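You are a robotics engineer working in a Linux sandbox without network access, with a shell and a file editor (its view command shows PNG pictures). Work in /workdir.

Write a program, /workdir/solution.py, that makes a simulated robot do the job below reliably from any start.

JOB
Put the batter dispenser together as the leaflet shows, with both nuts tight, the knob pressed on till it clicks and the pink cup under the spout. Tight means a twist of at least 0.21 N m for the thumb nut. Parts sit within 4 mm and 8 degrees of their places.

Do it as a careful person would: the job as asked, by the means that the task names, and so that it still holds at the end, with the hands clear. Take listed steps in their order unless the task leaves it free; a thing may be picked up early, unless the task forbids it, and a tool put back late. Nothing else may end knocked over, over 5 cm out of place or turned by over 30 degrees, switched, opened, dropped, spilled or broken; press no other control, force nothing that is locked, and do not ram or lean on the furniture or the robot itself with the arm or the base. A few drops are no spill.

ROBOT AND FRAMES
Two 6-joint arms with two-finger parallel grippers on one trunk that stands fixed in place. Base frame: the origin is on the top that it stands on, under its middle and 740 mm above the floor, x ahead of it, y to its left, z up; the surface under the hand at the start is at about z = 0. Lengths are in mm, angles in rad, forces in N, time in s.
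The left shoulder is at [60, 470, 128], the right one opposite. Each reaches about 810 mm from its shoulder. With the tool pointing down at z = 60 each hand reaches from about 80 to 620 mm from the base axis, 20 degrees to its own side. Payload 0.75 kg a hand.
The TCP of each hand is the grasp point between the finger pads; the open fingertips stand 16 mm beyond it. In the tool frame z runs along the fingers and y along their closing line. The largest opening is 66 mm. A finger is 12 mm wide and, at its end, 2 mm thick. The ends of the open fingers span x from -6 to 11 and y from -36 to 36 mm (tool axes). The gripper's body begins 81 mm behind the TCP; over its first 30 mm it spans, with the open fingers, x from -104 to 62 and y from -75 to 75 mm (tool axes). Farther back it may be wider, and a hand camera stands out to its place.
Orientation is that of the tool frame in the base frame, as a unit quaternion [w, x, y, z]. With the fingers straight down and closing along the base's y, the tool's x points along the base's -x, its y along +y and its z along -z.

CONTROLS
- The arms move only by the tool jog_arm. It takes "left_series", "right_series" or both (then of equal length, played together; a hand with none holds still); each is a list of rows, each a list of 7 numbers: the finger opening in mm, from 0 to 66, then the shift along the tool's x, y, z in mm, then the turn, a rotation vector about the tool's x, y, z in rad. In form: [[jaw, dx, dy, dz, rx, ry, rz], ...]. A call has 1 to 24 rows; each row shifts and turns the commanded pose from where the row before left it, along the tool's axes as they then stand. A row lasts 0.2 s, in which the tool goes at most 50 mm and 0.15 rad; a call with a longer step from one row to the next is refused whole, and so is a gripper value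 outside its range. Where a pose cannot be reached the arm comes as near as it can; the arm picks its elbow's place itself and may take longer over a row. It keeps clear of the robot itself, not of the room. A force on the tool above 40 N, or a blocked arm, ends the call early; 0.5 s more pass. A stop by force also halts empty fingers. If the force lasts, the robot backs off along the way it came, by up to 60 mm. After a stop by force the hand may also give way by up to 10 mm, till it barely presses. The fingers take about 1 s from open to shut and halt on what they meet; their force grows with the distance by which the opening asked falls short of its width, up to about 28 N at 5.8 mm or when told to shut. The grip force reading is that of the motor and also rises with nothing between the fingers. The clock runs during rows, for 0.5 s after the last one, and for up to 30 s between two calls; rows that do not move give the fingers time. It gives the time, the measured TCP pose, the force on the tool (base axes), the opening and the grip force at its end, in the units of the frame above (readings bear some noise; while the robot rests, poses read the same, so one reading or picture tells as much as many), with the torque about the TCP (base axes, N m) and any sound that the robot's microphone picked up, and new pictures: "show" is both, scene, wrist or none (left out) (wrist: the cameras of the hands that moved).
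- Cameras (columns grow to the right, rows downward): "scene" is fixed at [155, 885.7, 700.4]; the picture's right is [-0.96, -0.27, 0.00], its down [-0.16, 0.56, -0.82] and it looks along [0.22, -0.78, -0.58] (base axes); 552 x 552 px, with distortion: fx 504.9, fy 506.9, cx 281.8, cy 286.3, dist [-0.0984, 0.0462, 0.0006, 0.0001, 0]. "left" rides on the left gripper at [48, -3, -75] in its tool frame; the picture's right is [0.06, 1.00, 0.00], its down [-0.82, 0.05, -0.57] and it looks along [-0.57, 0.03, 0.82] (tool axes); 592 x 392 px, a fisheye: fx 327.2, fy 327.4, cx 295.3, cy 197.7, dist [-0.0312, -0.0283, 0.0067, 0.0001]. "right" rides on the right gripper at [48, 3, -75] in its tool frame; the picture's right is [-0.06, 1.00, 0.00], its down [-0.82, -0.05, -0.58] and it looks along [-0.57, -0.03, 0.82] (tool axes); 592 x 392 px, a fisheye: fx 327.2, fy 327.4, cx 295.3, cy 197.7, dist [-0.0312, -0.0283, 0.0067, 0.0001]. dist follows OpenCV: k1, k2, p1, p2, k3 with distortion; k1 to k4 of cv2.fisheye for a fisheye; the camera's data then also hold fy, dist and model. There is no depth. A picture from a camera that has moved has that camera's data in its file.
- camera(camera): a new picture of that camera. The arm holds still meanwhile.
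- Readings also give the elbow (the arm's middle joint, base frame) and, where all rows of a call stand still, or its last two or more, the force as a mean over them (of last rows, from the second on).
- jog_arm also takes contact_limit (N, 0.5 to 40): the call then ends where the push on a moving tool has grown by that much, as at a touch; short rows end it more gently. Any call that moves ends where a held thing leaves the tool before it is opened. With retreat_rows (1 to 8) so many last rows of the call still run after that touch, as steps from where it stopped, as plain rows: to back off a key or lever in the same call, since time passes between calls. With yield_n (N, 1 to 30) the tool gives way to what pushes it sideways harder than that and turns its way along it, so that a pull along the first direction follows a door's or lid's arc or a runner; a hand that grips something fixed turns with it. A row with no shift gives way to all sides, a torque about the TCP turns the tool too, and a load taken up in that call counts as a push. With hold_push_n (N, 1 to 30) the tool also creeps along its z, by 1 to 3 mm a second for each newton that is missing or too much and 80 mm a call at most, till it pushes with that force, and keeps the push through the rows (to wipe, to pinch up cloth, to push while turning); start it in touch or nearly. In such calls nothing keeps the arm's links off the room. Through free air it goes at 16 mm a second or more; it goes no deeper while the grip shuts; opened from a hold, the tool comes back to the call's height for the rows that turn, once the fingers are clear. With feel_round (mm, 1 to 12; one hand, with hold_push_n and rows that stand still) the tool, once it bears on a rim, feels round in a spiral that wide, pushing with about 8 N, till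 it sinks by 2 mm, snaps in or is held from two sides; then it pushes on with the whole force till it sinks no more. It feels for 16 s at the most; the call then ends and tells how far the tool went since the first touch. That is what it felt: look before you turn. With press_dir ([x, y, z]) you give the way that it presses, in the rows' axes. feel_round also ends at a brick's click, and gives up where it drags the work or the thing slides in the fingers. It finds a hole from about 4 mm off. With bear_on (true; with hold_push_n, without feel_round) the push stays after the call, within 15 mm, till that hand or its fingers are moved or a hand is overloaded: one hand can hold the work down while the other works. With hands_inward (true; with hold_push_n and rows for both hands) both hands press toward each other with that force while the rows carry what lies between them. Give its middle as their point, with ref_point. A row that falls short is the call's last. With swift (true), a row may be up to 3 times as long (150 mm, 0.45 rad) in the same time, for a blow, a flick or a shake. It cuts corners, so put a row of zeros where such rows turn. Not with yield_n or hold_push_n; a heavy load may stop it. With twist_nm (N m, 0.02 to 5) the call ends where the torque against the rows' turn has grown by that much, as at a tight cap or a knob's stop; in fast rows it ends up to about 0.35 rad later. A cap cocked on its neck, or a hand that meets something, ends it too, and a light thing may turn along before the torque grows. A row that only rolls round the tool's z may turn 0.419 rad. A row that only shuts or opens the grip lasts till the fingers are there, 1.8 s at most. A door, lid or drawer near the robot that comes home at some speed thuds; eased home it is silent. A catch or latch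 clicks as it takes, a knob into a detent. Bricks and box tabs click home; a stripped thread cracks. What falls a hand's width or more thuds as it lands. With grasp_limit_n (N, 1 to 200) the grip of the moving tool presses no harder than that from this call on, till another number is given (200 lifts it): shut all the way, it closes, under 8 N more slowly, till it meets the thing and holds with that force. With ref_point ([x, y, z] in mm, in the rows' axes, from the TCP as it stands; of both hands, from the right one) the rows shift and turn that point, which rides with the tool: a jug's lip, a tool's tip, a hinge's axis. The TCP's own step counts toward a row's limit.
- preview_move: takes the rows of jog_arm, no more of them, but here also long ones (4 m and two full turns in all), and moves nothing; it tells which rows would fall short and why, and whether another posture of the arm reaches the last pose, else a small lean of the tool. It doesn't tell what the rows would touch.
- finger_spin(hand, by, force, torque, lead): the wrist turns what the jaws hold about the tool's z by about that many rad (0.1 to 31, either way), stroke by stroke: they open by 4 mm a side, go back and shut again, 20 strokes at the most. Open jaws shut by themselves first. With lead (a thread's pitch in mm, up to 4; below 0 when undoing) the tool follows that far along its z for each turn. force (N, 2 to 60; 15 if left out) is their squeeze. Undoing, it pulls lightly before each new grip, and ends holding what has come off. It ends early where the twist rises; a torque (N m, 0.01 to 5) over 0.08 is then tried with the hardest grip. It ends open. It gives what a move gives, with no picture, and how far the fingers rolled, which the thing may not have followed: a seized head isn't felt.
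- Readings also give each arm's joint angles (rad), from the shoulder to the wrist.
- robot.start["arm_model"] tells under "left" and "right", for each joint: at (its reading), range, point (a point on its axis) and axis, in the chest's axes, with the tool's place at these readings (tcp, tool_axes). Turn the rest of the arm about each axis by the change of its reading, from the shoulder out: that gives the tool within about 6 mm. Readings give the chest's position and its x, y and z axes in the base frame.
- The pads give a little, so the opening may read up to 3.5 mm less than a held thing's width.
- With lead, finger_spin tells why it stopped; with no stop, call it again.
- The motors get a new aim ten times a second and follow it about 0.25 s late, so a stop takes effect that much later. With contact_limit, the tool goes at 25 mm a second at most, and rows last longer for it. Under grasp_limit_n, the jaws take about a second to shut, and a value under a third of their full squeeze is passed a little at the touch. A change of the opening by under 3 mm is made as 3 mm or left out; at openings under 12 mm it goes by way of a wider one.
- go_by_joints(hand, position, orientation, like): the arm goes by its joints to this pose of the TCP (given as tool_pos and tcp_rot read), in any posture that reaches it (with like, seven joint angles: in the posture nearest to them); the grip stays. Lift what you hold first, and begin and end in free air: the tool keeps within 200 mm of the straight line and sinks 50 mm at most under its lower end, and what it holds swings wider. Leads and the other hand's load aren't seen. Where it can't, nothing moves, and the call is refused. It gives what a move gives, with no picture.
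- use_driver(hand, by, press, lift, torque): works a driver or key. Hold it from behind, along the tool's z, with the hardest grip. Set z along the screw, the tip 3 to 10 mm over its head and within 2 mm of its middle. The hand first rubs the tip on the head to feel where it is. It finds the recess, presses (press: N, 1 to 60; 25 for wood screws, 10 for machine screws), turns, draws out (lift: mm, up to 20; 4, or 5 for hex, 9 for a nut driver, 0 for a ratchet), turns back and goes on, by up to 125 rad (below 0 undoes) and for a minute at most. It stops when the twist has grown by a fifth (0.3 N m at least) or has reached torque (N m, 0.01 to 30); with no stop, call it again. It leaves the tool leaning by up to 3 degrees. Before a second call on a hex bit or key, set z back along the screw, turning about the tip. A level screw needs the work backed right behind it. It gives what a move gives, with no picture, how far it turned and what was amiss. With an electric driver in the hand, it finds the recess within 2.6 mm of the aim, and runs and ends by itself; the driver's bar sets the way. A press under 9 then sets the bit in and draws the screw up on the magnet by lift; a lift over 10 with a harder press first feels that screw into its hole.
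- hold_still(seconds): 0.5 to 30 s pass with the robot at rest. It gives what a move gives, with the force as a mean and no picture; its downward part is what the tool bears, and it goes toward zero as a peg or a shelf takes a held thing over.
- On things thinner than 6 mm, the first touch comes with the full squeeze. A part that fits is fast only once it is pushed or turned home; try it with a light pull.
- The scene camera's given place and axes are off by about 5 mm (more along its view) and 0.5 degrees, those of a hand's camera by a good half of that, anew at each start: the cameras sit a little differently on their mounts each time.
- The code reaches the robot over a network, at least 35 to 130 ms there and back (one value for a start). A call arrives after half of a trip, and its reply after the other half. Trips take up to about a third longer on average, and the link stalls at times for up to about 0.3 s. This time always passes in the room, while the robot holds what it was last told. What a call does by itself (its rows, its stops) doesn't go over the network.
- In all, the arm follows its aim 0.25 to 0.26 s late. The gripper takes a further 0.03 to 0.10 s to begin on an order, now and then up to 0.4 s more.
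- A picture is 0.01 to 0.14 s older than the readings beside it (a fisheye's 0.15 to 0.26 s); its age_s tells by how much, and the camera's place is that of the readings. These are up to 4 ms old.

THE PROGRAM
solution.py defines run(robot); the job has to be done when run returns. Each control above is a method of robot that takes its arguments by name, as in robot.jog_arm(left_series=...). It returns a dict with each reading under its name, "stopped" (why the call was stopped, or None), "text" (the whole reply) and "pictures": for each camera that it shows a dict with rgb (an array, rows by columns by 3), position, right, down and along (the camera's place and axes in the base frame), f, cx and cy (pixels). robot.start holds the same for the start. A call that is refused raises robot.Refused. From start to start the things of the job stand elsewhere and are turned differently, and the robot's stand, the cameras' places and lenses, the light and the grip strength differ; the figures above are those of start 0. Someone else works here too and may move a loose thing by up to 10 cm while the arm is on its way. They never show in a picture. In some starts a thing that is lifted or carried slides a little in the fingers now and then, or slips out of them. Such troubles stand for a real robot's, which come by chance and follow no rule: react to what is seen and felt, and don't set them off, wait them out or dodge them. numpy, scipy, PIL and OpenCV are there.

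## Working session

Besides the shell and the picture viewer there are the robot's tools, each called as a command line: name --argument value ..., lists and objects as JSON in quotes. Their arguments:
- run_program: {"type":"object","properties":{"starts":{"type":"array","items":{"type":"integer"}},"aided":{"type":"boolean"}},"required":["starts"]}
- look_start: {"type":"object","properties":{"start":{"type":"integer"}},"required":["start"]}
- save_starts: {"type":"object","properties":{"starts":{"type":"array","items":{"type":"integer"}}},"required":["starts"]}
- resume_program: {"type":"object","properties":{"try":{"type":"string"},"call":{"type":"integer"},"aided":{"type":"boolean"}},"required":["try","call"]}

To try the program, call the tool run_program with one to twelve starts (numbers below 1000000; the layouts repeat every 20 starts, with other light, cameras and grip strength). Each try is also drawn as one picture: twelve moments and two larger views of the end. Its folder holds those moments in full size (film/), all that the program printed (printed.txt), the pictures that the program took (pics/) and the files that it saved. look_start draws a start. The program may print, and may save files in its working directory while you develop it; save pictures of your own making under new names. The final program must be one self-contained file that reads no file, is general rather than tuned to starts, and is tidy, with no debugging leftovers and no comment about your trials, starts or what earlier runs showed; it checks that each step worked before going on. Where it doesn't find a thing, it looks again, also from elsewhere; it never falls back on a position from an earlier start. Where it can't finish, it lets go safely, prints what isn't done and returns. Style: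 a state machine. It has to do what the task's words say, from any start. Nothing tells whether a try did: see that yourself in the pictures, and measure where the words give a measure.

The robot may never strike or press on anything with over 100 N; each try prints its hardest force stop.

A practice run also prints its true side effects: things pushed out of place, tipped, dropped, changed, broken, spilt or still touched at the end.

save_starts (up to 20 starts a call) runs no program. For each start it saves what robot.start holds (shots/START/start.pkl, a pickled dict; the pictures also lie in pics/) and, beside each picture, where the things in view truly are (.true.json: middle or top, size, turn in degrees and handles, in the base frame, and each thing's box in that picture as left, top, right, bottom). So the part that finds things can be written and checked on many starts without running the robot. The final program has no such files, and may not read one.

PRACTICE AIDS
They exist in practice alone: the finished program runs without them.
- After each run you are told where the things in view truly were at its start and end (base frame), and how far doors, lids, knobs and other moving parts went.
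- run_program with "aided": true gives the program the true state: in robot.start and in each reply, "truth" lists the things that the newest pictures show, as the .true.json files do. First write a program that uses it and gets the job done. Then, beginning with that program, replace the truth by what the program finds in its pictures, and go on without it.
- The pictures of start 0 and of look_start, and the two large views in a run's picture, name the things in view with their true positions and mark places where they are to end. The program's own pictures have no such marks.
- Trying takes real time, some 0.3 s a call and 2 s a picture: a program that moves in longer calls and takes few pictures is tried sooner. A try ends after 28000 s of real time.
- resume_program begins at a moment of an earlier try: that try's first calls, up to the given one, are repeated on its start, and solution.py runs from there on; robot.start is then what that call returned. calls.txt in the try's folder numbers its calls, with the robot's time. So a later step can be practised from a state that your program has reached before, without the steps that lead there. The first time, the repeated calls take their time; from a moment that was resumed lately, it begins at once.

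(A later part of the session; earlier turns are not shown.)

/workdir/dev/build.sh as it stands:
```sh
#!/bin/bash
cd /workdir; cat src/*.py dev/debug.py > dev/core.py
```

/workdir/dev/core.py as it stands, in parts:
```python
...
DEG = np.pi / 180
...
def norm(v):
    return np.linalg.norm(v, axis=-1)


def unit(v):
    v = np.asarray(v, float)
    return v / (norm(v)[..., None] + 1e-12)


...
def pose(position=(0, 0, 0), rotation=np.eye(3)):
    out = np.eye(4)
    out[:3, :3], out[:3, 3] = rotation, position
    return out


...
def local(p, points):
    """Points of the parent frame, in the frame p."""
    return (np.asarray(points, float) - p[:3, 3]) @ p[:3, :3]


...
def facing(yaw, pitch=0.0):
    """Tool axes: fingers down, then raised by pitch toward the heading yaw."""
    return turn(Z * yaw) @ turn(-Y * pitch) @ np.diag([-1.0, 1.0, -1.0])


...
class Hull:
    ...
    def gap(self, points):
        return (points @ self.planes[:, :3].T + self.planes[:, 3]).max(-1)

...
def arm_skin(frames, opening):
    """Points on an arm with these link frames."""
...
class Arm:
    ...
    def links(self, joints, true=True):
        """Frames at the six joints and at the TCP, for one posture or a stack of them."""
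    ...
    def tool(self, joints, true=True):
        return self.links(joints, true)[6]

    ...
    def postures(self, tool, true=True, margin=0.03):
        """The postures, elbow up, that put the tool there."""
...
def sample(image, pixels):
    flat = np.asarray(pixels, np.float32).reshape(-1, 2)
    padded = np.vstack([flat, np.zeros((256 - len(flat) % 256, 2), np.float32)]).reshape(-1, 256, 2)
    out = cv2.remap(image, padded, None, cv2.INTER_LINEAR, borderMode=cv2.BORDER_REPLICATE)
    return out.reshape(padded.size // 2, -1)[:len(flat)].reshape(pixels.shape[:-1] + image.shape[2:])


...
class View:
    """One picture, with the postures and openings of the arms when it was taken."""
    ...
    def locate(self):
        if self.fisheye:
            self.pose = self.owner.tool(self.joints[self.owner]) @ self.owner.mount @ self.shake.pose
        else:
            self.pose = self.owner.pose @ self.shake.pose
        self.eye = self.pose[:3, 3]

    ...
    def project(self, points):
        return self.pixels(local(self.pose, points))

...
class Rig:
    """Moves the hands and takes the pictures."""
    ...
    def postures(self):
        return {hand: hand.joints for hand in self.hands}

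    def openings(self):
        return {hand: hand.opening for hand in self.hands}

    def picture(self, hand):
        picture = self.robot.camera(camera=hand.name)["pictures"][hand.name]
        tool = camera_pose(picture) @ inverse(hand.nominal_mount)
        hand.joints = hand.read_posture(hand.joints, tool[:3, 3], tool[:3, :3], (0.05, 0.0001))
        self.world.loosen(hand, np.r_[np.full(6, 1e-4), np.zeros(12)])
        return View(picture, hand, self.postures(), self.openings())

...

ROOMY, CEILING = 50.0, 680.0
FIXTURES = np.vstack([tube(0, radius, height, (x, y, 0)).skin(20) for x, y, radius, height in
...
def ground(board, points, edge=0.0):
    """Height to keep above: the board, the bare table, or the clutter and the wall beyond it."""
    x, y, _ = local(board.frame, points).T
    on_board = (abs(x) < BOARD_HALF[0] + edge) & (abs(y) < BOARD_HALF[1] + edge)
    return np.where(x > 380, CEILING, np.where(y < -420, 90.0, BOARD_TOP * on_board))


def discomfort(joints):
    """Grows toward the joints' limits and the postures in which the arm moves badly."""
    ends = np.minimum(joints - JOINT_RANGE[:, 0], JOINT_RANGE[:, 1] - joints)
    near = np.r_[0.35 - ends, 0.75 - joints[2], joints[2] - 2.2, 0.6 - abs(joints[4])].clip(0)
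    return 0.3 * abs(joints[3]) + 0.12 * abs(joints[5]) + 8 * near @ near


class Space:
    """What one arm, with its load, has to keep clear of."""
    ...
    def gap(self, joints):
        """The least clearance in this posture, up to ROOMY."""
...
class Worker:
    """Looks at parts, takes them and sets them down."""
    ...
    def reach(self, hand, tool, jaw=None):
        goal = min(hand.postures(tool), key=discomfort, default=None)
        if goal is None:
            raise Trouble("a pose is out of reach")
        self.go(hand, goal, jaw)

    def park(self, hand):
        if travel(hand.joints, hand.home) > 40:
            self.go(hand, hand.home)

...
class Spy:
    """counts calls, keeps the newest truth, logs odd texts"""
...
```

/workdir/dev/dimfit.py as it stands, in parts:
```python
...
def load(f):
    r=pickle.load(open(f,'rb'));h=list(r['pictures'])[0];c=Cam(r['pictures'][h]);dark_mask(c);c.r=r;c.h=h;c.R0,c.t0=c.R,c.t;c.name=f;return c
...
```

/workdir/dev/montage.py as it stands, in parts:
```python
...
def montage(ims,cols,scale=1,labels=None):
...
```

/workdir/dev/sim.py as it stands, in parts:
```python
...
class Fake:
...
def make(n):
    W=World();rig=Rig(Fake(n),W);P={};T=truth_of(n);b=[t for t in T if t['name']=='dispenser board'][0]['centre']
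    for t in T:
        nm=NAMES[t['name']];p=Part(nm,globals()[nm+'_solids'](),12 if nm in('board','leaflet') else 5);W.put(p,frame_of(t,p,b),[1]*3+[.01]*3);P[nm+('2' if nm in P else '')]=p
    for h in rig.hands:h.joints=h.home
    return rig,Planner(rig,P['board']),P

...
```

```bash
cd /workdir; cat dev/debug.py dev/sim.py solution.py dev/montage.py; ls runs runs/009_start14 shots/14 shots/14/pics
```

```text
import os,pickle,time
np.set_printoptions(precision=1,suppress=True,linewidth=200)
_T0=time.time();_N=[0]
def log(*a):
    with open('log.txt','a') as f: print('%4d %4.0f'%(_N[0],time.time()-_T0),*a,file=f)
def describe(p): return '%s %s deg'%(p[:3,3],turn_of(p[:3,:3])/DEG)
_K=[0]
def debug_views(w,views,parts):
    ims=[]
    for v in views:
        p=parts[0];at=p.pose_at(v.joints);c=place(at,p.middle);s=float(np.clip(norm(v.eye-c)/327*400/(2.3*p.reach+25),0.8,3))
        im=cv2.resize((255*(v.rgb[...,::-1]/255.)**0.65).astype(np.uint8),None,fx=s,fy=s,interpolation=cv2.INTER_CUBIC)
        for q in parts:
            P,uv,n=w.world.visible(v,q)
            if len(P):
                r,g=v.edges(uv,n,1);ok=(abs(r)<0.9)&(g>3)
                for u,o in zip((uv+.5)*s-.5,ok): cv2.circle(im,tuple(int(x) for x in np.round(u*16)),14,(0,255,0) if o else (0,0,255),-1,cv2.LINE_AA,4)
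        x,y=np.clip(v.project(c),0,[592,392])*s;pad=cv2.copyMakeBorder(im,200,200,200,200,0);o=pad[int(y):int(y)+400,int(x):int(x)+400]
        o=np.ascontiguousarray(o[::-1,::-1] if v.fisheye else o);cv2.putText(o,'%d %s %s'%(_N[0],p.name,getattr(v.owner,'name','scene')),(4,16),0,0.55,(0,255,255),1);ims.append(o)
    os.makedirs('dbg',exist_ok=True)
    for o in ims[:4]: cv2.imwrite('dbg/%03d_%04d.jpg'%(_K[0],_N[0]),o);_K[0]+=1
class Spy:
    """counts calls, keeps the newest truth, logs odd texts"""
    def __init__(s,robot): s.robot=robot;s.start=robot.start;s.Refused=robot.Refused;s.truth=robot.start.get('truth')
    def __getattr__(s,name):
        if name.startswith('__'): raise AttributeError(name)
        f=getattr(s.robot,name)
        def call(**kw):
            _N[0]+=1;r=f(**kw)
            if r.get('truth'): s.truth=r['truth']
            extra=[l for l in r['text'].split('\n') if not l.startswith(('time_s','left_','right_','chest','truth')) and l.strip()]
            if name!='camera' and (extra or r.get('stopped')): log('  <%s>'%name,r.get('stopped'),' | '.join(extra)[:500])
            return r
        return call
def truth_line(w,*names):
    T=getattr(w.rig.robot,'truth',None) or []
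    for t in T:
        if any(n in t['name'].split()[-1] for n in names): log('   TRUTH',t['name'],t.get('centre'),t.get('yaw'),t.get('tilt'),t.get('foot_top_z'))
"""offline planning tests from the saved truth"""
from core import *
import sys,pickle,glob,time
import json
NAMES={'dispenser stand':'stand','small pink cup':'cup','funnel yoke':'yoke','batter funnel':'funnel','valve rod':'rod','valve spring':'spring','funnel lid':'lid','thumb nut':'nut','valve knob':'knob','dispenser board':'board','dispenser leaflet':'leaflet'}
def truth_of(n):
    T=[]
    for f in glob.glob(f'/workdir/shots/{n%20}/pics/*.true.json'):
        j=json.load(open(f));j=j if isinstance(j,list) else j.get('things',j)
        for t in j:
            if t['name'] in NAMES and not any(u['name']==t['name'] and u['centre']==t['centre'] for u in T): T.append(t)
    b=np.array([t for t in T if t['name']=='dispenser board'][0]['centre'])
    have=[t['name'] for t in T]
    for nm,off in(('dispenser leaflet',(272,300,113)),('valve rod',(100,-185,85)),('funnel yoke',(-15,285,8))):
        if nm not in have:T.append(dict(name=nm,centre=list(b+off),yaw=0 if 'yoke' in nm else -90,tilt=0))
    return T
def frame_of(t,part,board=None,tdir=None):
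    c=np.array(t['centre'],float);yaw=t['yaw']*DEG
    if part.name=='board': return pose(c*[1,1,0],turn(Z*(yaw+np.pi/2)))
    if part.name=='leaflet':
        R=turn(Z*(yaw+np.pi/2));return pose(c*[1,1,0]-R@[96,0,0],R@turn(Y*LEAFLET_LEAN))
    if tdir is None: tdir=0 if board is None or c[0]>board[0] else np.pi
    R=turn(turn(Z*tdir)@Y*t['tilt']*DEG)@turn(Z*yaw)
    return pose(c-R@part.middle,R)
class Fake:
    def __init__(s,n): s.start=pickle.load(open(f'/workdir/shots/{n}/start.pkl','rb'))
def make(n):
    W=World();rig=Rig(Fake(n),W);P={};T=truth_of(n);b=[t for t in T if t['name']=='dispenser board'][0]['centre']
    for t in T:
        nm=NAMES[t['name']];p=Part(nm,globals()[nm+'_solids'](),12 if nm in('board','leaflet') else 5);W.put(p,frame_of(t,p,b),[1]*3+[.01]*3);P[nm+('2' if nm in P else '')]=p
    for h in rig.hands:h.joints=h.home
    return rig,Planner(rig,P['board']),P

def ends(P,k):
    S=P['stand'].frame;up=lambda z,x=0:S@pose((x,0,z))
    return dict(cup=(up(34),up(25)),yoke=(up(182),up(160)),nut=(up(182,95),up(178,95)),nut2=(up(182,-95),up(178,-95)),funnel=(up(170),up(73)),rod=(up(210),up(74)),spring=(up(261),up(200)),lid=(up(261),up(200.6)),knob=(up(261),up(248)))[k]
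if __name__=='__main__':
    for n in (map(int,sys.argv[1:]) if len(sys.argv)>1 else range(20)):
        rig,pl,P=make(n);S=P['stand'];t=time.time();yaw=lambda f:np.arctan2(f[1,0],f[0,0])/DEG
        if out_of_reach(rig,S.frame)>0 or S.frame[2,2]<0.999:
            r=stand_carry(pl,S)
            print(n,'reach %.0f'%out_of_reach(rig,S.frame),S.frame[:2,3].round(),round(yaw(S.frame)),'->',r and (r[0][:2,3],round(yaw(r[0])),[(round(angle_between(h[:3,2],-Z)/DEG),round(np.arctan2(*(r[0]@h)[1::-1,2])/DEG)) for h in r[1].values()],[p.name for p in r[2]]),'%.1fs'%(time.time()-t),flush=True)
            if r:S.frame=r[0]
        s='   %d:'%n
        for k in 'cup yoke nut nut2 funnel rod spring lid knob'.split():
            if k not in P: s+=' %s?'%k;continue
            t=time.time();p=P[k];m,e=ends(P,k);r=pl.transfer(p,righted(p.frame) if k!='yoke' else p.frame,m,e)
            s+=' %s=%s(%.1fs)'%(k,r and '%s%d/%.1f'%(r.hand.name[0],angle_between(r.hold[:3,2],-Z)/DEG+.5,r.cost),time.time()-t)
            p.frame=e if k!='spring' else e@pose(-24*Z)
        print(s,flush=True)
import sys;sys.path.insert(0,'/workdir/dev')
from core import *
import core
from sim import truth_of,frame_of,NAMES
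import os,re
def survey(w,n):
    P={};T=truth_of(n);b=[t for t in T if t['name']=='dispenser board'][0]['centre']
    for t in T:
        nm=NAMES[t['name']];p=w.board if nm=='board' else Part(nm,getattr(core,nm+'_solids')(),12 if nm=='leaflet' else 5)
        w.world.put(p,frame_of(t,p,b),spread(2,.2,.002,.01));P[nm+('2' if nm in P else '')]=p
    V=[]
    for h in w.rig.hands: w.park(h)
    for h in w.rig.hands:
        for x,y,z,yaw,pitch in((230,250,330,-10,-15),(280,150,310,-60,0),(380,170,310,-110,5),(230,80,300,-30,15),(330,330,290,-85,25)):
            w.reach(h,pose((x,y*h.side,z),facing(yaw*h.side*DEG,pitch*DEG)));V.append(w.rig.picture(h))
        w.park(h)
    w.world.fit(V,[P['stand']],(4,3,2),30);w.world.fit(V,list(P.values()),(3,2,1.5,1))
    for k,p in P.items(): log(k,p.frame[:3,3],w.world.support(V,p))
    return P
def put(w,P,k,mates,ends,beyond=3):
    p=P[k];m,e=ends()
    if k!='yoke':p.frame=righted(p.frame)
    plan=w.planner.transfer(p,p.frame,m,e);log(k,plan.hand.name,plan.cost)
    w.take(p,plan.hand,plan.hold)
    eyes=w.line_up(p,mates,lambda:ends()[0]@plan.spin);m,e=ends()
    h=w.lower(p,m@plan.spin,e@plan.spin,beyond);log('left',h)
    return plan,eyes
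def run(robot):
    n=int(re.search(r'start(\d+)',os.getcwd()).group(1))
    w=Worker(Spy(robot));P=survey(w,n);S=P['stand'];up=lambda z,x=0:S.frame@pose((x,0,z))
    for k,ends in(('cup',lambda:(up(33),up(25))),('yoke',lambda:(up(181),up(160)))):
        plan,eyes=put(w,P,k,[S],ends);w.let_go(plan.hand,release_gape(P[k].grip))
        w.follow([w.rig.picture(h) for h in eyes],[P[k],S],spread(2,2,.03,.02));log(describe(inverse(S.frame)@P[k].frame));truth_line(w,k,'stand')
    w.rig.robot=None;pickle.dump((w,P,core._N[0]),open('state.pkl','wb'))
import sys,cv2,numpy as np
def montage(ims,cols,scale=1,labels=None):
    ims=[cv2.resize(i,None,fx=scale,fy=scale,interpolation=cv2.INTER_CUBIC if scale>1 else cv2.INTER_AREA) for i in ims]
    h=max(i.shape[0] for i in ims);w=max(i.shape[1] for i in ims)
    rows=(len(ims)+cols-1)//cols
    out=np.zeros((rows*h,cols*w,3),np.uint8)
    for k,i in enumerate(ims):
        r,c=divmod(k,cols); out[r*h:r*h+i.shape[0],c*w:c*w+i.shape[1]]=i
        if labels: cv2.putText(out,str(labels[k]),(c*w+3,r*h+15),0,0.5,(0,255,255),1)
    return out
if __name__=='__main__':
    out=sys.argv[1];cols=int(sys.argv[2]);sc=float(sys.argv[3]);fs=sys.argv[4:]
    cv2.imwrite(out,montage([cv2.imread(f) for f in fs],cols,sc,[f.replace('/pics','').replace('.png','')[-22:] for f in fs]))
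runs:
002_start0
003_start14
004_start14
004_start34
004_start54
005_start14
006_start14
007_start14
007_start16
007_start6
008_start14
009_start14

runs/009_start14:
calls.txt
dbg
film
film.png
log.txt
pics
printed.txt
solution.py
state.pkl

shots/14:
pics
start.pkl

shots/14/pics:
000_left.json
000_left.png
000_left.true.json
000_right.json
000_right.png
000_right.true.json
000_scene.json
000_scene.png
000_scene.true.json
```

View /workdir/runs/009_start14/film.png

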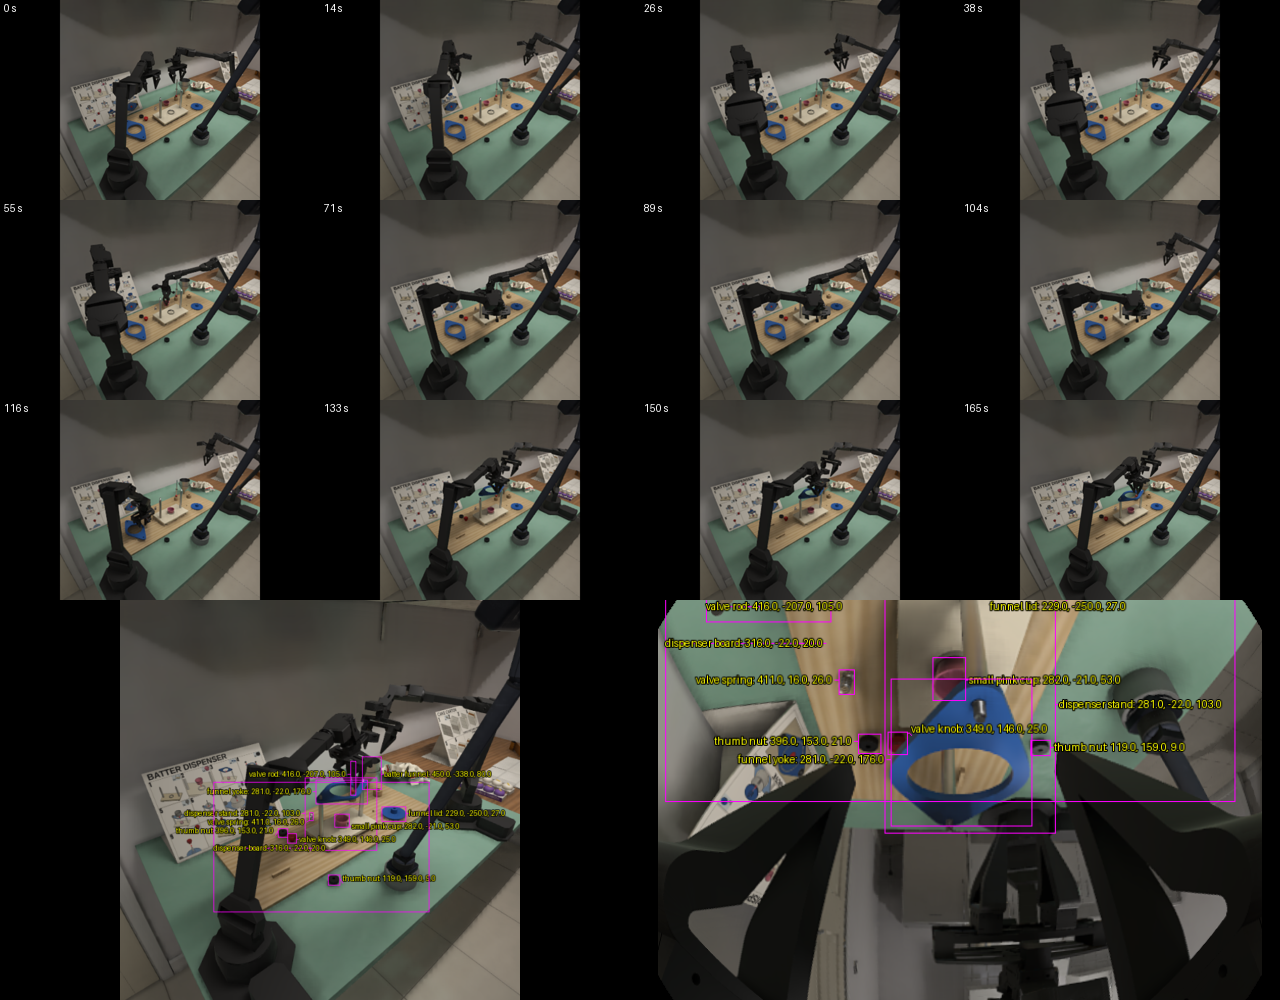

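```bash
cd /workdir; grep -v "joints allow" runs/009_start14/log.txt | cut -c1-220 | head -90; cat shots/14/pics/000_scene.true.json | head -c 1500
```

```text
  24   21 stand [281.  -22.2   9.5] (np.float64(0.7906856403622251), 3865)
  24   21 cup [408.3 -89.8  11.8] (np.float64(0.6191369606003753), 1066)
  24   21 yoke [300.  263.7  23.4] (np.float64(0.8280207561156412), 1349)
  24   21 funnel [ 450.6 -338.7   12.4] (np.float64(0.7759484609878311), 1397)
  24   21 rod [ 416.7 -207.4   12. ] (np.float64(0.7986798679867987), 909)
  24   21 spring [411.5  16.1  12. ] (np.float64(0.8215767634854771), 241)
  24   21 lid [ 228.8 -250.6   11.8] (np.float64(0.6957831325301205), 664)
  24   21 nut [118.3 158.7   0.4] (np.float64(0.5422535211267606), 284)
  24   21 nut2 [395.8 153.7  12.3] (np.float64(0.6885964912280702), 456)
  24   21 knob [348.7 146.5  12.3] (np.float64(0.6895161290322581), 496)
  24   21 board [315.7 -22.7  -0.6] (np.float64(0.8212844036697248), 2725)
  24   21 leaflet [500.3 283.5   0.3] (np.float64(0.8298192771084337), 664)
  24   22 cup right 0.2538615661551162
  26   24    follow cup 0 0.38 333 [np.float64(0.38)]
  26   24    follow cup 24 0.89 332 [np.float64(0.89)]
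  34   28    grip miss 0.5 opening 44.5
  36   29    follow cup 0 0.78 366 [np.float64(0.78)]
  36   29    in hand [1.5 0.3 0. ] [-0.4  0.4  0.1] deg
  40   34    follow cup 0 0.67 465 [np.float64(0.76), np.float64(0.33), np.float64(0.38), np.float64(0.74)]
  48   39    lined up miss 0.24 [-0.  -0.   7.2] [0.2 0.4 0.3] deg
  50   40    follow cup 0 0.67 462 [np.float64(0.75), np.float64(0.37), np.float64(0.41), np.float64(0.84)]
  55   43    lined up miss 0.14 [ 0.1 -0.1  2. ] [-0.3  0.1  0.4] deg
  55   43      lower h 10.0 push -0.0 off [0.  0.1] [1.5 1.  0.8]
  56   43      lower h 9.8 push 1.8 off [-0.2  0.3] [-1.  -2.1  1.4]
  57   44      lower h 8.6 push 2.8 off [-0.3  0.5] [-1.5 -4.5 -0.2]
  58   44      lower h 6.7 push 2.9 off [-0.2  0.1] [-1.2 -2.8 -0.3]
  59   45      lower h 6.3 push 4.3 off [-0.2  0.1] [-4.2 -5.5  1.8]
  60   46      lower h 6.0 push 6.2 off [-0.6  0.2] [-3.6 -3.7  4.9]
  60   46 left 5.998952727945394
  64   49    follow cup 0 0.43 516 [np.float64(0.37), np.float64(0.54), np.float64(0.69), np.float64(0.7)]
  64   49 [-0.2 -0.6 31. ] [   0.6    0.2 -149.6] deg
  64   49    TRUTH dispenser stand [281.0, -22.0, 103.0] -90.0 0 [12.0, 193.0]
  64   49    TRUTH small pink cup [282.0, -21.0, 53.0] -150.0 0 [38.0, 68.0]
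  64   49 yoke left 0.3371763002433629
  67   52    follow yoke 0 0.96 451 [np.float64(0.96)]
  78   56    grip miss 0.9 opening 13.2
  80   58    follow yoke 0 0.95 386 [np.float64(0.95)]
  80   58    in hand [ 1.4  0.5 -0.2] [ 0.3 -0.5 -0. ] deg
  84   64    follow yoke 0 0.9 837 [np.float64(0.93), np.float64(0.88), np.float64(0.96), np.float64(0.9)]
  90   67    lined up miss 0.28 [ 0.1 -0.2  7.1] [-0.2  0.   0. ] deg
  92   69    follow yoke 0 0.9 826 [np.float64(0.91), np.float64(0.89), np.float64(0.91), np.float64(0.9)]
  98   72    lined up miss 0.37 [0.2 0.3 2. ] [-0.2 -0.4  0.1] deg
  98   72      lower h 23.0 push -0.0 off [ 0.3 -0.2] [ 2.  -7.7  1. ]
  99   72      lower h 20.2 push 0.0 off [-1.3 -0.4] [-0.4  1.1 -1.2]
 100   73      lower h 20.2 push 0.9 off [0.5 0.9] [-0.3  0.2  0.6]
 101   74      lower h 19.9 push 3.1 off [-1.1  0.2] [-0.8  3.5 -0.9]
 102   74      lower h 19.9 push 3.3 off [-0.4 -0.3] [-3.1  8.3 -1.1]
 103   75      lower h 18.2 push 5.0 off [-0.  -0.6] [0.6 0.9 7.7]
 104   76      lower h 11.2 push 0.0 off [0.  0.5] [ 0.7 -1.3  0.8]
 105   76      lower h 7.5 push 4.6 off [-0.   0.8] [ 2.9 -1.   1.4]
 106   77      lower h 2.2 push 2.1 off [-0.2  0.8] [-1.4  6.8 -3.3]
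 107   78      lower h 1.4 push 3.3 off [-0.   0.5] [-0.6  6.5 -0.8]
 108   79      lower h 1.3 push 5.3 off [0.1 0.3] [-2.5  9.7 -0.4]
 108   79 left 1.2763142355282469
 112   81    follow yoke 0 0.93 876 [np.float64(0.96), np.float64(0.89), np.float64(0.87), np.float64(0.89)]
 112   81 [ -0.4  -0.1 159.8] [0.1 0.  0.3] deg
 112   81    TRUTH dispenser stand [281.0, -22.0, 103.0] -90.0 0 [12.0, 193.0]
 112   81    TRUTH funnel yoke [281.0, -22.0, 176.0] -90.0 0 [172.0, 180.0]
{"time_s": 0.0, "things": [{"name": "dispenser stand", "centre": [281.0, -22.0, 103.0], "size": [230.0, 130.0, 181.0], "yaw": -90.0, "tilt": 0, "foot_top_z": [12.0, 193.0], "box": [255, 245, 354, 345]}, {"name": "small pink cup", "centre": [408.0, -90.0, 27.0], "size": [48.0, 48.0, 30.0], "yaw": -168.0, "tilt": 0, "foot_top_z": [12.0, 42.0], "box": [284, 277, 302, 293]}, {"name": "funnel yoke", "centre": [301.0, 263.0, 28.0], "size": [222.0, 120.0, 8.0], "yaw": 0.0, "tilt": 0, "foot_top_z": [24.0, 32.0], "box": [183, 331, 238, 387]}, {"name": "batter funnel", "centre": [450.0, -338.0, 80.0], "size": [100.0, 100.0, 135.0], "yaw": -39.0, "tilt": 0, "foot_top_z": [12.0, 147.0], "box": [327, 215, 360, 261]}, {"name": "valve rod", "centre": [416.0, -207.0, 105.0], "size": [18.0, 18.0, 186.0], "yaw": -90.0, "tilt": 0, "foot_top_z": [12.0, 198.0], "box": [318, 219, 325, 270]}, {"name": "valve spring", "centre": [411.0, 16.0, 26.0], "size": [15.0, 16.0, 28.0], "yaw": 103.0, "tilt": 0, "foot_top_z": [12.0, 40.0], "box": [261, 293, 266, 304]}, {"name": "funnel lid", "centre": [229.0, -250.0, 27.0], "size": [93.0, 93.0, 30.0], "yaw": 28.0, "tilt": 0, "foot_top_z": [12.0, 42.0], "box": [361, 285, 394, 305]}, {"name": "thumb nut", "centre": [119.0, 159.0, 9.0], "size": [31.0, 31.0, 17.0], "yaw": 144.0, "tilt":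 0, "foot_top_z": [0.0, 17.0], "box": [287, 379, 303, 393]}, {"name": "thumb nut", "centre": [396.0, 153.0, 21.0], "size": [31.0, 31.0, 17.0], "yaw": 5.0, "tilt": 0, "foot_top_z": [1
```

```bash
cd /workdir; ls runs/009_start14/pics | head -30; cat runs/009_start14/pics/$(ls runs/009_start14/pics | grep left.json | sed -n 2p); echo; python3 - <<'E'
import sys;sys.path.insert(0,'dev')
import cv2
from montage import montage
ims=[cv2.imread(f'shots/{n}/pics/000_scene.png')[150:470,60:520] for n in (0,1,2,3,5,7,8,10,11,13,16,19)]
cv2.imwrite('view/a.jpg',montage(ims,4,1,(0,1,2,3,5,7,8,10,11,13,16,19)))
E
```

```text
000_left.json
000_left.png
000_right.json
000_right.png
000_scene.json
000_scene.png
005_left.json
005_left.png
007_left.json
007_left.png
010_left.json
010_left.png
012_left.json
012_left.png
015_left.json
015_left.png
019_right.json
019_right.png
021_right.json
021_right.png
024_right.json
024_right.png
026_right.json
026_right.png
029_right.json
029_right.png
033_right.json
033_right.png
045_right.json
045_right.png
{"position": [196.3, 250.2, 417.5], "right": [0.1298, 0.9914, 0.0167], "down": [0.9297, -0.1276, 0.3454], "along": [0.3446, -0.0293, -0.9383], "f": 327.2, "cx": 295.3, "cy": 197.7, "fy": 327.4, "dist": [-0.0312, -0.0283, 0.0067, 0.0001], "model": "fisheye", "age_s": 0.193}
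```

View /workdir/view/a.jpg

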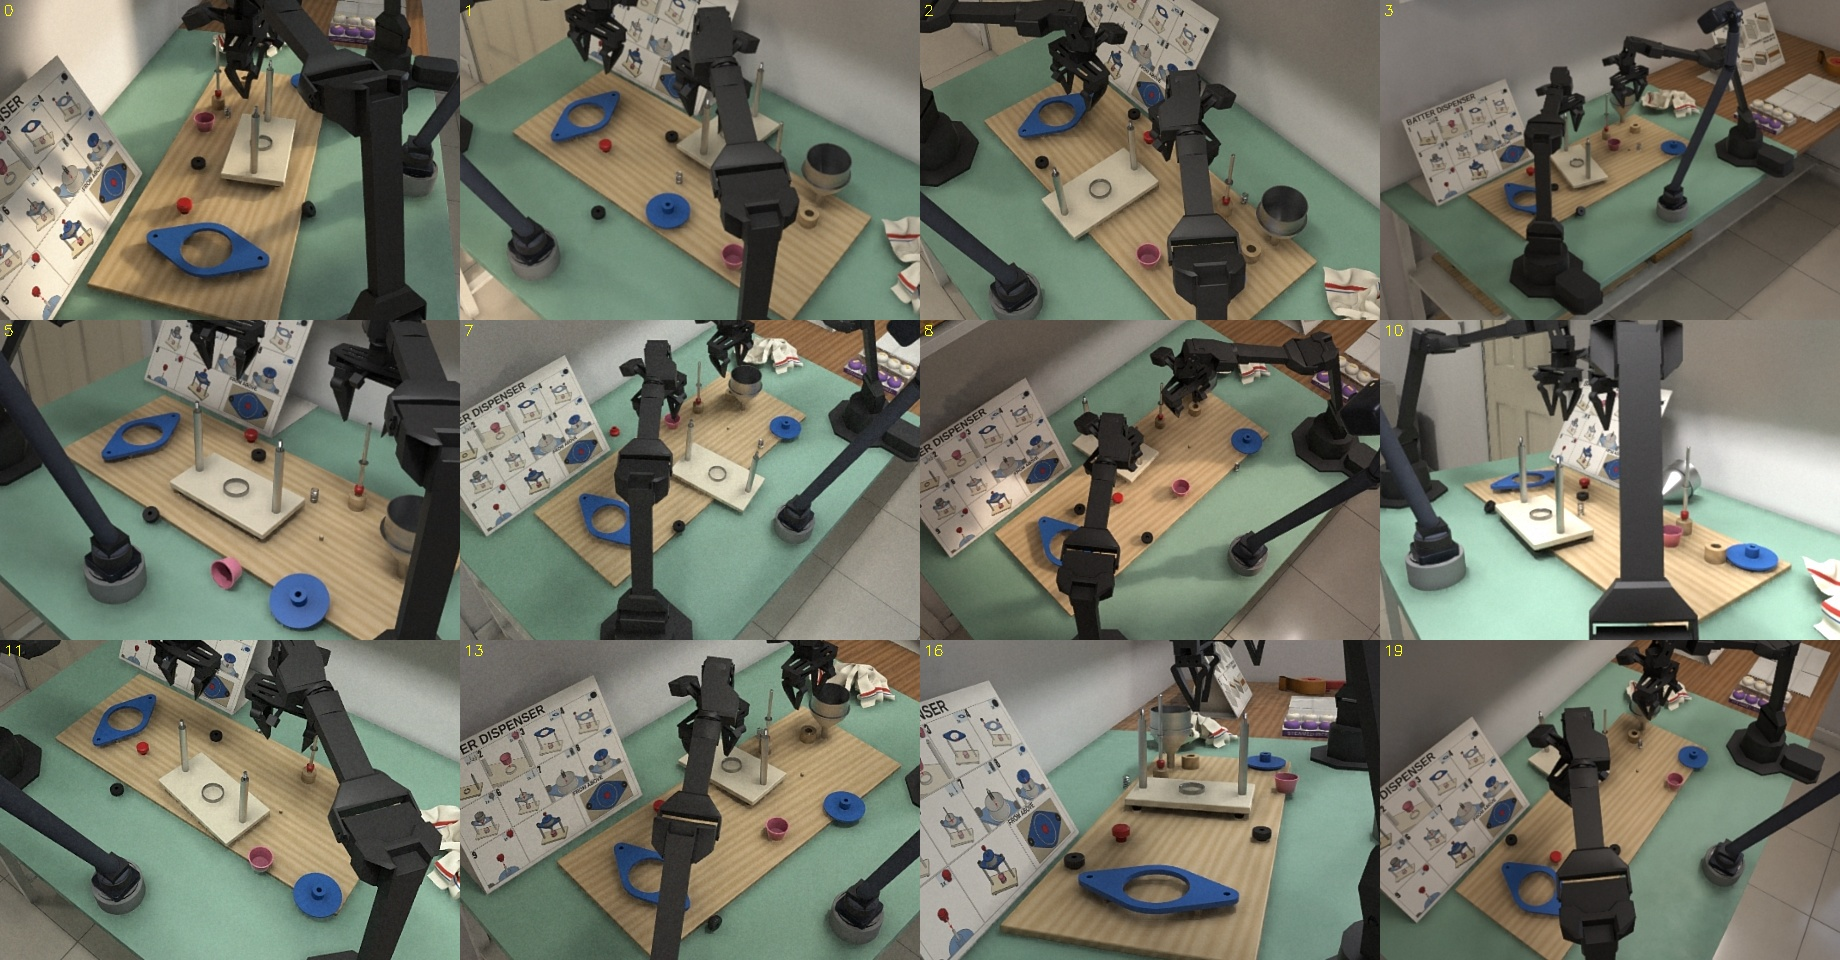

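```bash
cd /workdir; cat > dev/cover.py <<'E'
from sim import *
rig,pl,P=make(14);h=rig.left
pic=dict(rig.robot.start['pictures']['left'])
G=np.array([(x,y,20) for x in range(80,661,20) for y in range(-460,461,20)],float)
G=G[(norm(G[:,:2]-[60,470])>140)&(norm(G[:,:2]-[60,-470])>140)]
mir=cKDTree(G).query(G*[1,-1,1])[1]
v=View(pic,h,rig.postures(),{a:66 for a in rig.hands})
sp=Space(h,P['board'],[np.array([(x,y,225.) for x in range(100,620,30) for y in range(-400,400,30)]),arm_skin(rig.right.links(rig.right.home),66)],66)
C=[]
for x,y,z,yaw,pitch in itertools.product(range(170,500,40),range(-10,440,40),(290,330),range(-150,61,30),(-15,0,15)):
    T=pose((x,y,z),facing(yaw*DEG,pitch*DEG));q=min(h.postures(T,margin=.1),key=discomfort,default=None)
    if q is None or discomfort(q)>0.9: continue
    v.joints={h:q};v.locate();L=local(v.pose,G);ok=(L[:,2]>0)&(sample(v.free,v.project(G))>.99)
    Q=ok*np.minimum((330/norm(G-v.eye))**2,1)
    C.append(((x,y,z,yaw,pitch),q,Q,unit((G-v.eye)[:,:2])*norm(unit(G-v.eye)[:,:2])[:,None]))
print(len(C))
def score(S):
    Q=np.array([C[i][2] for i in S]);D=np.array([C[i][3] for i in S])
    Q=np.vstack([Q,Q[:,mir]]);D=np.vstack([D,D[:,mir]*[1,-1]])
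    t=Q.sum(0);m=(Q[...,None]*D).sum(0)/(t[:,None]+1e-6);var=(Q*norm(D-m)**2).sum(0)
    return (1-np.exp(-t/1.2)).mean()+(1-np.exp(-var/0.15)).mean(),t,(Q>0).sum(0)
bad=set();S=[]
def pick(S):
    for s,i in sorted(((score(S+[i])[0],i) for i in range(len(C)) if i not in bad),reverse=True):
        if sp.gap(C[i][1])>35: return i
        bad.add(i)
for k in range(7): S.append(pick(S))
for k in range(7): S=S[1:]+[pick(S[1:])]
for i in S: print(C[i][0],round(discomfort(C[i][1]),2))
s,t,n=score(S);print(s)
for x in range(660,79,-40): print(x,' '.join('%d'%min(n[j[0]],9) if len(j:=np.where((G[:,0]==x)&(G[:,1]==y))[0]) else '.' for y in range(460,-461,-40)))
E
cd dev; time python3 cover.py
```

```text
3176
(370, 350, 290, -90, 0) 0.14
(490, 430, 290, -90, 0) 0.2
(210, 390, 290, -90, 0) 0.13
(170, 150, 290, -30, 0) 0.09
(450, 350, 290, -90, 15) 0.24
(410, 310, 290, -60, 0) 0.07
(210, 430, 290, -90, 0) 0.16
1.9391454841504872
660 8 8 9 9 9 8 6 7 7 7 7 6 6 7 7 7 7 6 8 9 9 9 8 8
620 9 9 9 9 9 9 8 8 8 8 7 8 8 7 8 8 8 8 9 9 9 9 9 9
580 9 9 9 9 9 9 8 8 9 9 9 9 9 9 9 9 8 8 9 9 9 9 9 9
540 8 9 9 9 9 9 9 9 9 9 9 9 9 9 9 9 9 9 9 9 9 9 9 8
500 8 9 9 9 9 9 9 9 9 9 9 9 9 9 9 9 9 9 9 9 9 9 9 8
460 7 9 9 9 9 9 9 9 9 9 9 9 9 9 9 9 9 9 9 9 9 9 9 7
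420 7 9 9 9 9 9 9 9 9 9 9 9 9 9 9 9 9 9 9 9 9 9 9 7
380 6 8 9 9 9 9 9 9 9 9 9 9 9 9 9 9 9 9 9 9 9 9 8 6
340 5 8 9 9 9 9 9 9 9 9 9 9 9 9 9 9 9 9 9 9 9 9 8 5
300 6 8 9 9 9 9 9 9 9 9 9 9 9 9 9 9 9 9 9 9 9 9 8 6
260 6 8 9 9 9 9 9 9 9 9 8 8 8 8 9 9 9 9 9 9 9 9 8 6
220 7 9 9 9 9 9 9 9 8 7 8 7 7 8 7 8 9 9 9 9 9 9 9 7
180 . . 9 9 9 9 8 8 8 7 7 7 7 7 7 8 8 8 9 9 9 9 . .
140 . . . 8 8 7 7 8 9 7 7 8 8 7 7 9 8 7 7 8 8 . . .
100 . . . . 8 8 6 7 7 7 8 8 8 8 7 7 7 6 8 8 . . . .
real	0m25.043s
user	0m24.915s
sys	0m0.110s
```

```bash
cd /workdir; python3 - <<'E'
import re
p='src/75_space.py';s=open(p).read()
s=s.replace('''ROOMY, CEILING = 50.0, 680.0''','''ROOMY, TALLEST, CEILING = 50.0, 215.0, 680.0''')
s=s.replace('''    x, y, _ = local(board.frame, points).T
''','''    if board.frame is None:
        return np.where(abs(points[:, 1]) < 420, TALLEST, 90.0) * (points[:, 0] > 130)
    x, y, _ = local(board.frame, points).T
''')
open(p,'w').write(s)
p='dev/debug.py';s=open(p).read()
s=s.replace("and l.strip()]","and l.strip() and 'joints allow' not in l]")
s+='''
_pic=Rig.picture
def _picture(s,hand):
    s.robot.last=None;v=_pic(s,hand)
    os.makedirs('views',exist_ok=True);r=s.robot.last;p=dict(r['pictures'][hand.name]);p['rgb']=cv2.imencode('.png',np.asarray(p['rgb']))[1]
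    pickle.dump(dict(picture=p,hand=hand.name,joints={h.name:q for h,q in v.joints.items()},openings={h.name:q for h,q in v.openings.items()},truth=r.get('truth')),open('views/%04d.pkl'%_N[0],'wb'))
    return v
Rig.picture=_picture
def load_views(rig,folder,first=0,last=1e9):
    import glob
    out=[];H={h.name:h for h in rig.hands}
    for f in sorted(glob.glob(folder+'/views/*.pkl')):
        if first<=int(f[-8:-4])<=last:
            d=pickle.load(open(f,'rb'));d['picture']['rgb']=cv2.imdecode(d['picture']['rgb'],1)
            out.append(View(d['picture'],H[d['hand']],{H[k]:q for k,q in d['joints'].items()},{H[k]:q for k,q in d['openings'].items()}));out[-1].truth=d['truth'];out[-1].n=int(f[-8:-4])
    return out
'''
s=s.replace("_N[0]+=1;r=f(**kw)","_N[0]+=1;r=s.last=f(**kw)")
open(p,'w').write(s)
E
dev/build.sh; cp solution.py dev/test_cup_yoke.py; cat > solution.py <<'E'
import sys;sys.path.insert(0,'/workdir/dev')
from core import *
SURVEY=((210,390,-90),(170,150,-30),(330,110,-70),(290,260,10),(410,280,-50),(470,400,-95))
def run(robot):
    w=Worker(Spy(robot))
    for h in w.rig.hands: w.park(h)
    for h in w.rig.hands:
        for x,y,yaw in SURVEY:
            w.reach(h,pose((x,y*h.side,290),facing(yaw*h.side*DEG)));w.rig.picture(h)
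        w.park(h)
E
cd dev; python3 - <<'E'
from sim import *
w=Worker(Fake(3))
def mv(paths,*a,**k):
    for h,p in paths.items(): print(h.name,len(p),[h.tool(q)[:3,3].round() for q in p]);h.joints=p[-1]
w.rig.move=mv
for h in w.rig.hands: w.park(h)
for h in w.rig.hands:
    for x,y,yaw in ((210,390,-90),(170,150,-30),(330,110,-70),(290,260,10),(410,280,-50),(470,400,-95)):
        w.reach(h,pose((x,y*h.side,290),facing(yaw*h.side*DEG)))
    w.park(h)
E
```

```text
left 1 [array([290., 380., 330.])]
right 1 [array([ 290., -380.,  330.])]
left 1 [array([210., 390., 290.])]
left 1 [array([170., 150., 290.])]
left 1 [array([330., 110., 290.])]
left 1 [array([290., 260., 290.])]
left 1 [array([410., 280., 290.])]
left 1 [array([470., 400., 290.])]
left 1 [array([290., 380., 330.])]
right 1 [array([ 210., -390.,  290.])]
right 1 [array([ 170., -150.,  290.])]
right 1 [array([ 330., -110.,  290.])]
right 1 [array([ 290., -260.,  290.])]
right 1 [array([ 410., -280.,  290.])]
right 1 [array([ 470., -400.,  290.])]
right 1 [array([ 290., -380.,  330.])]
```

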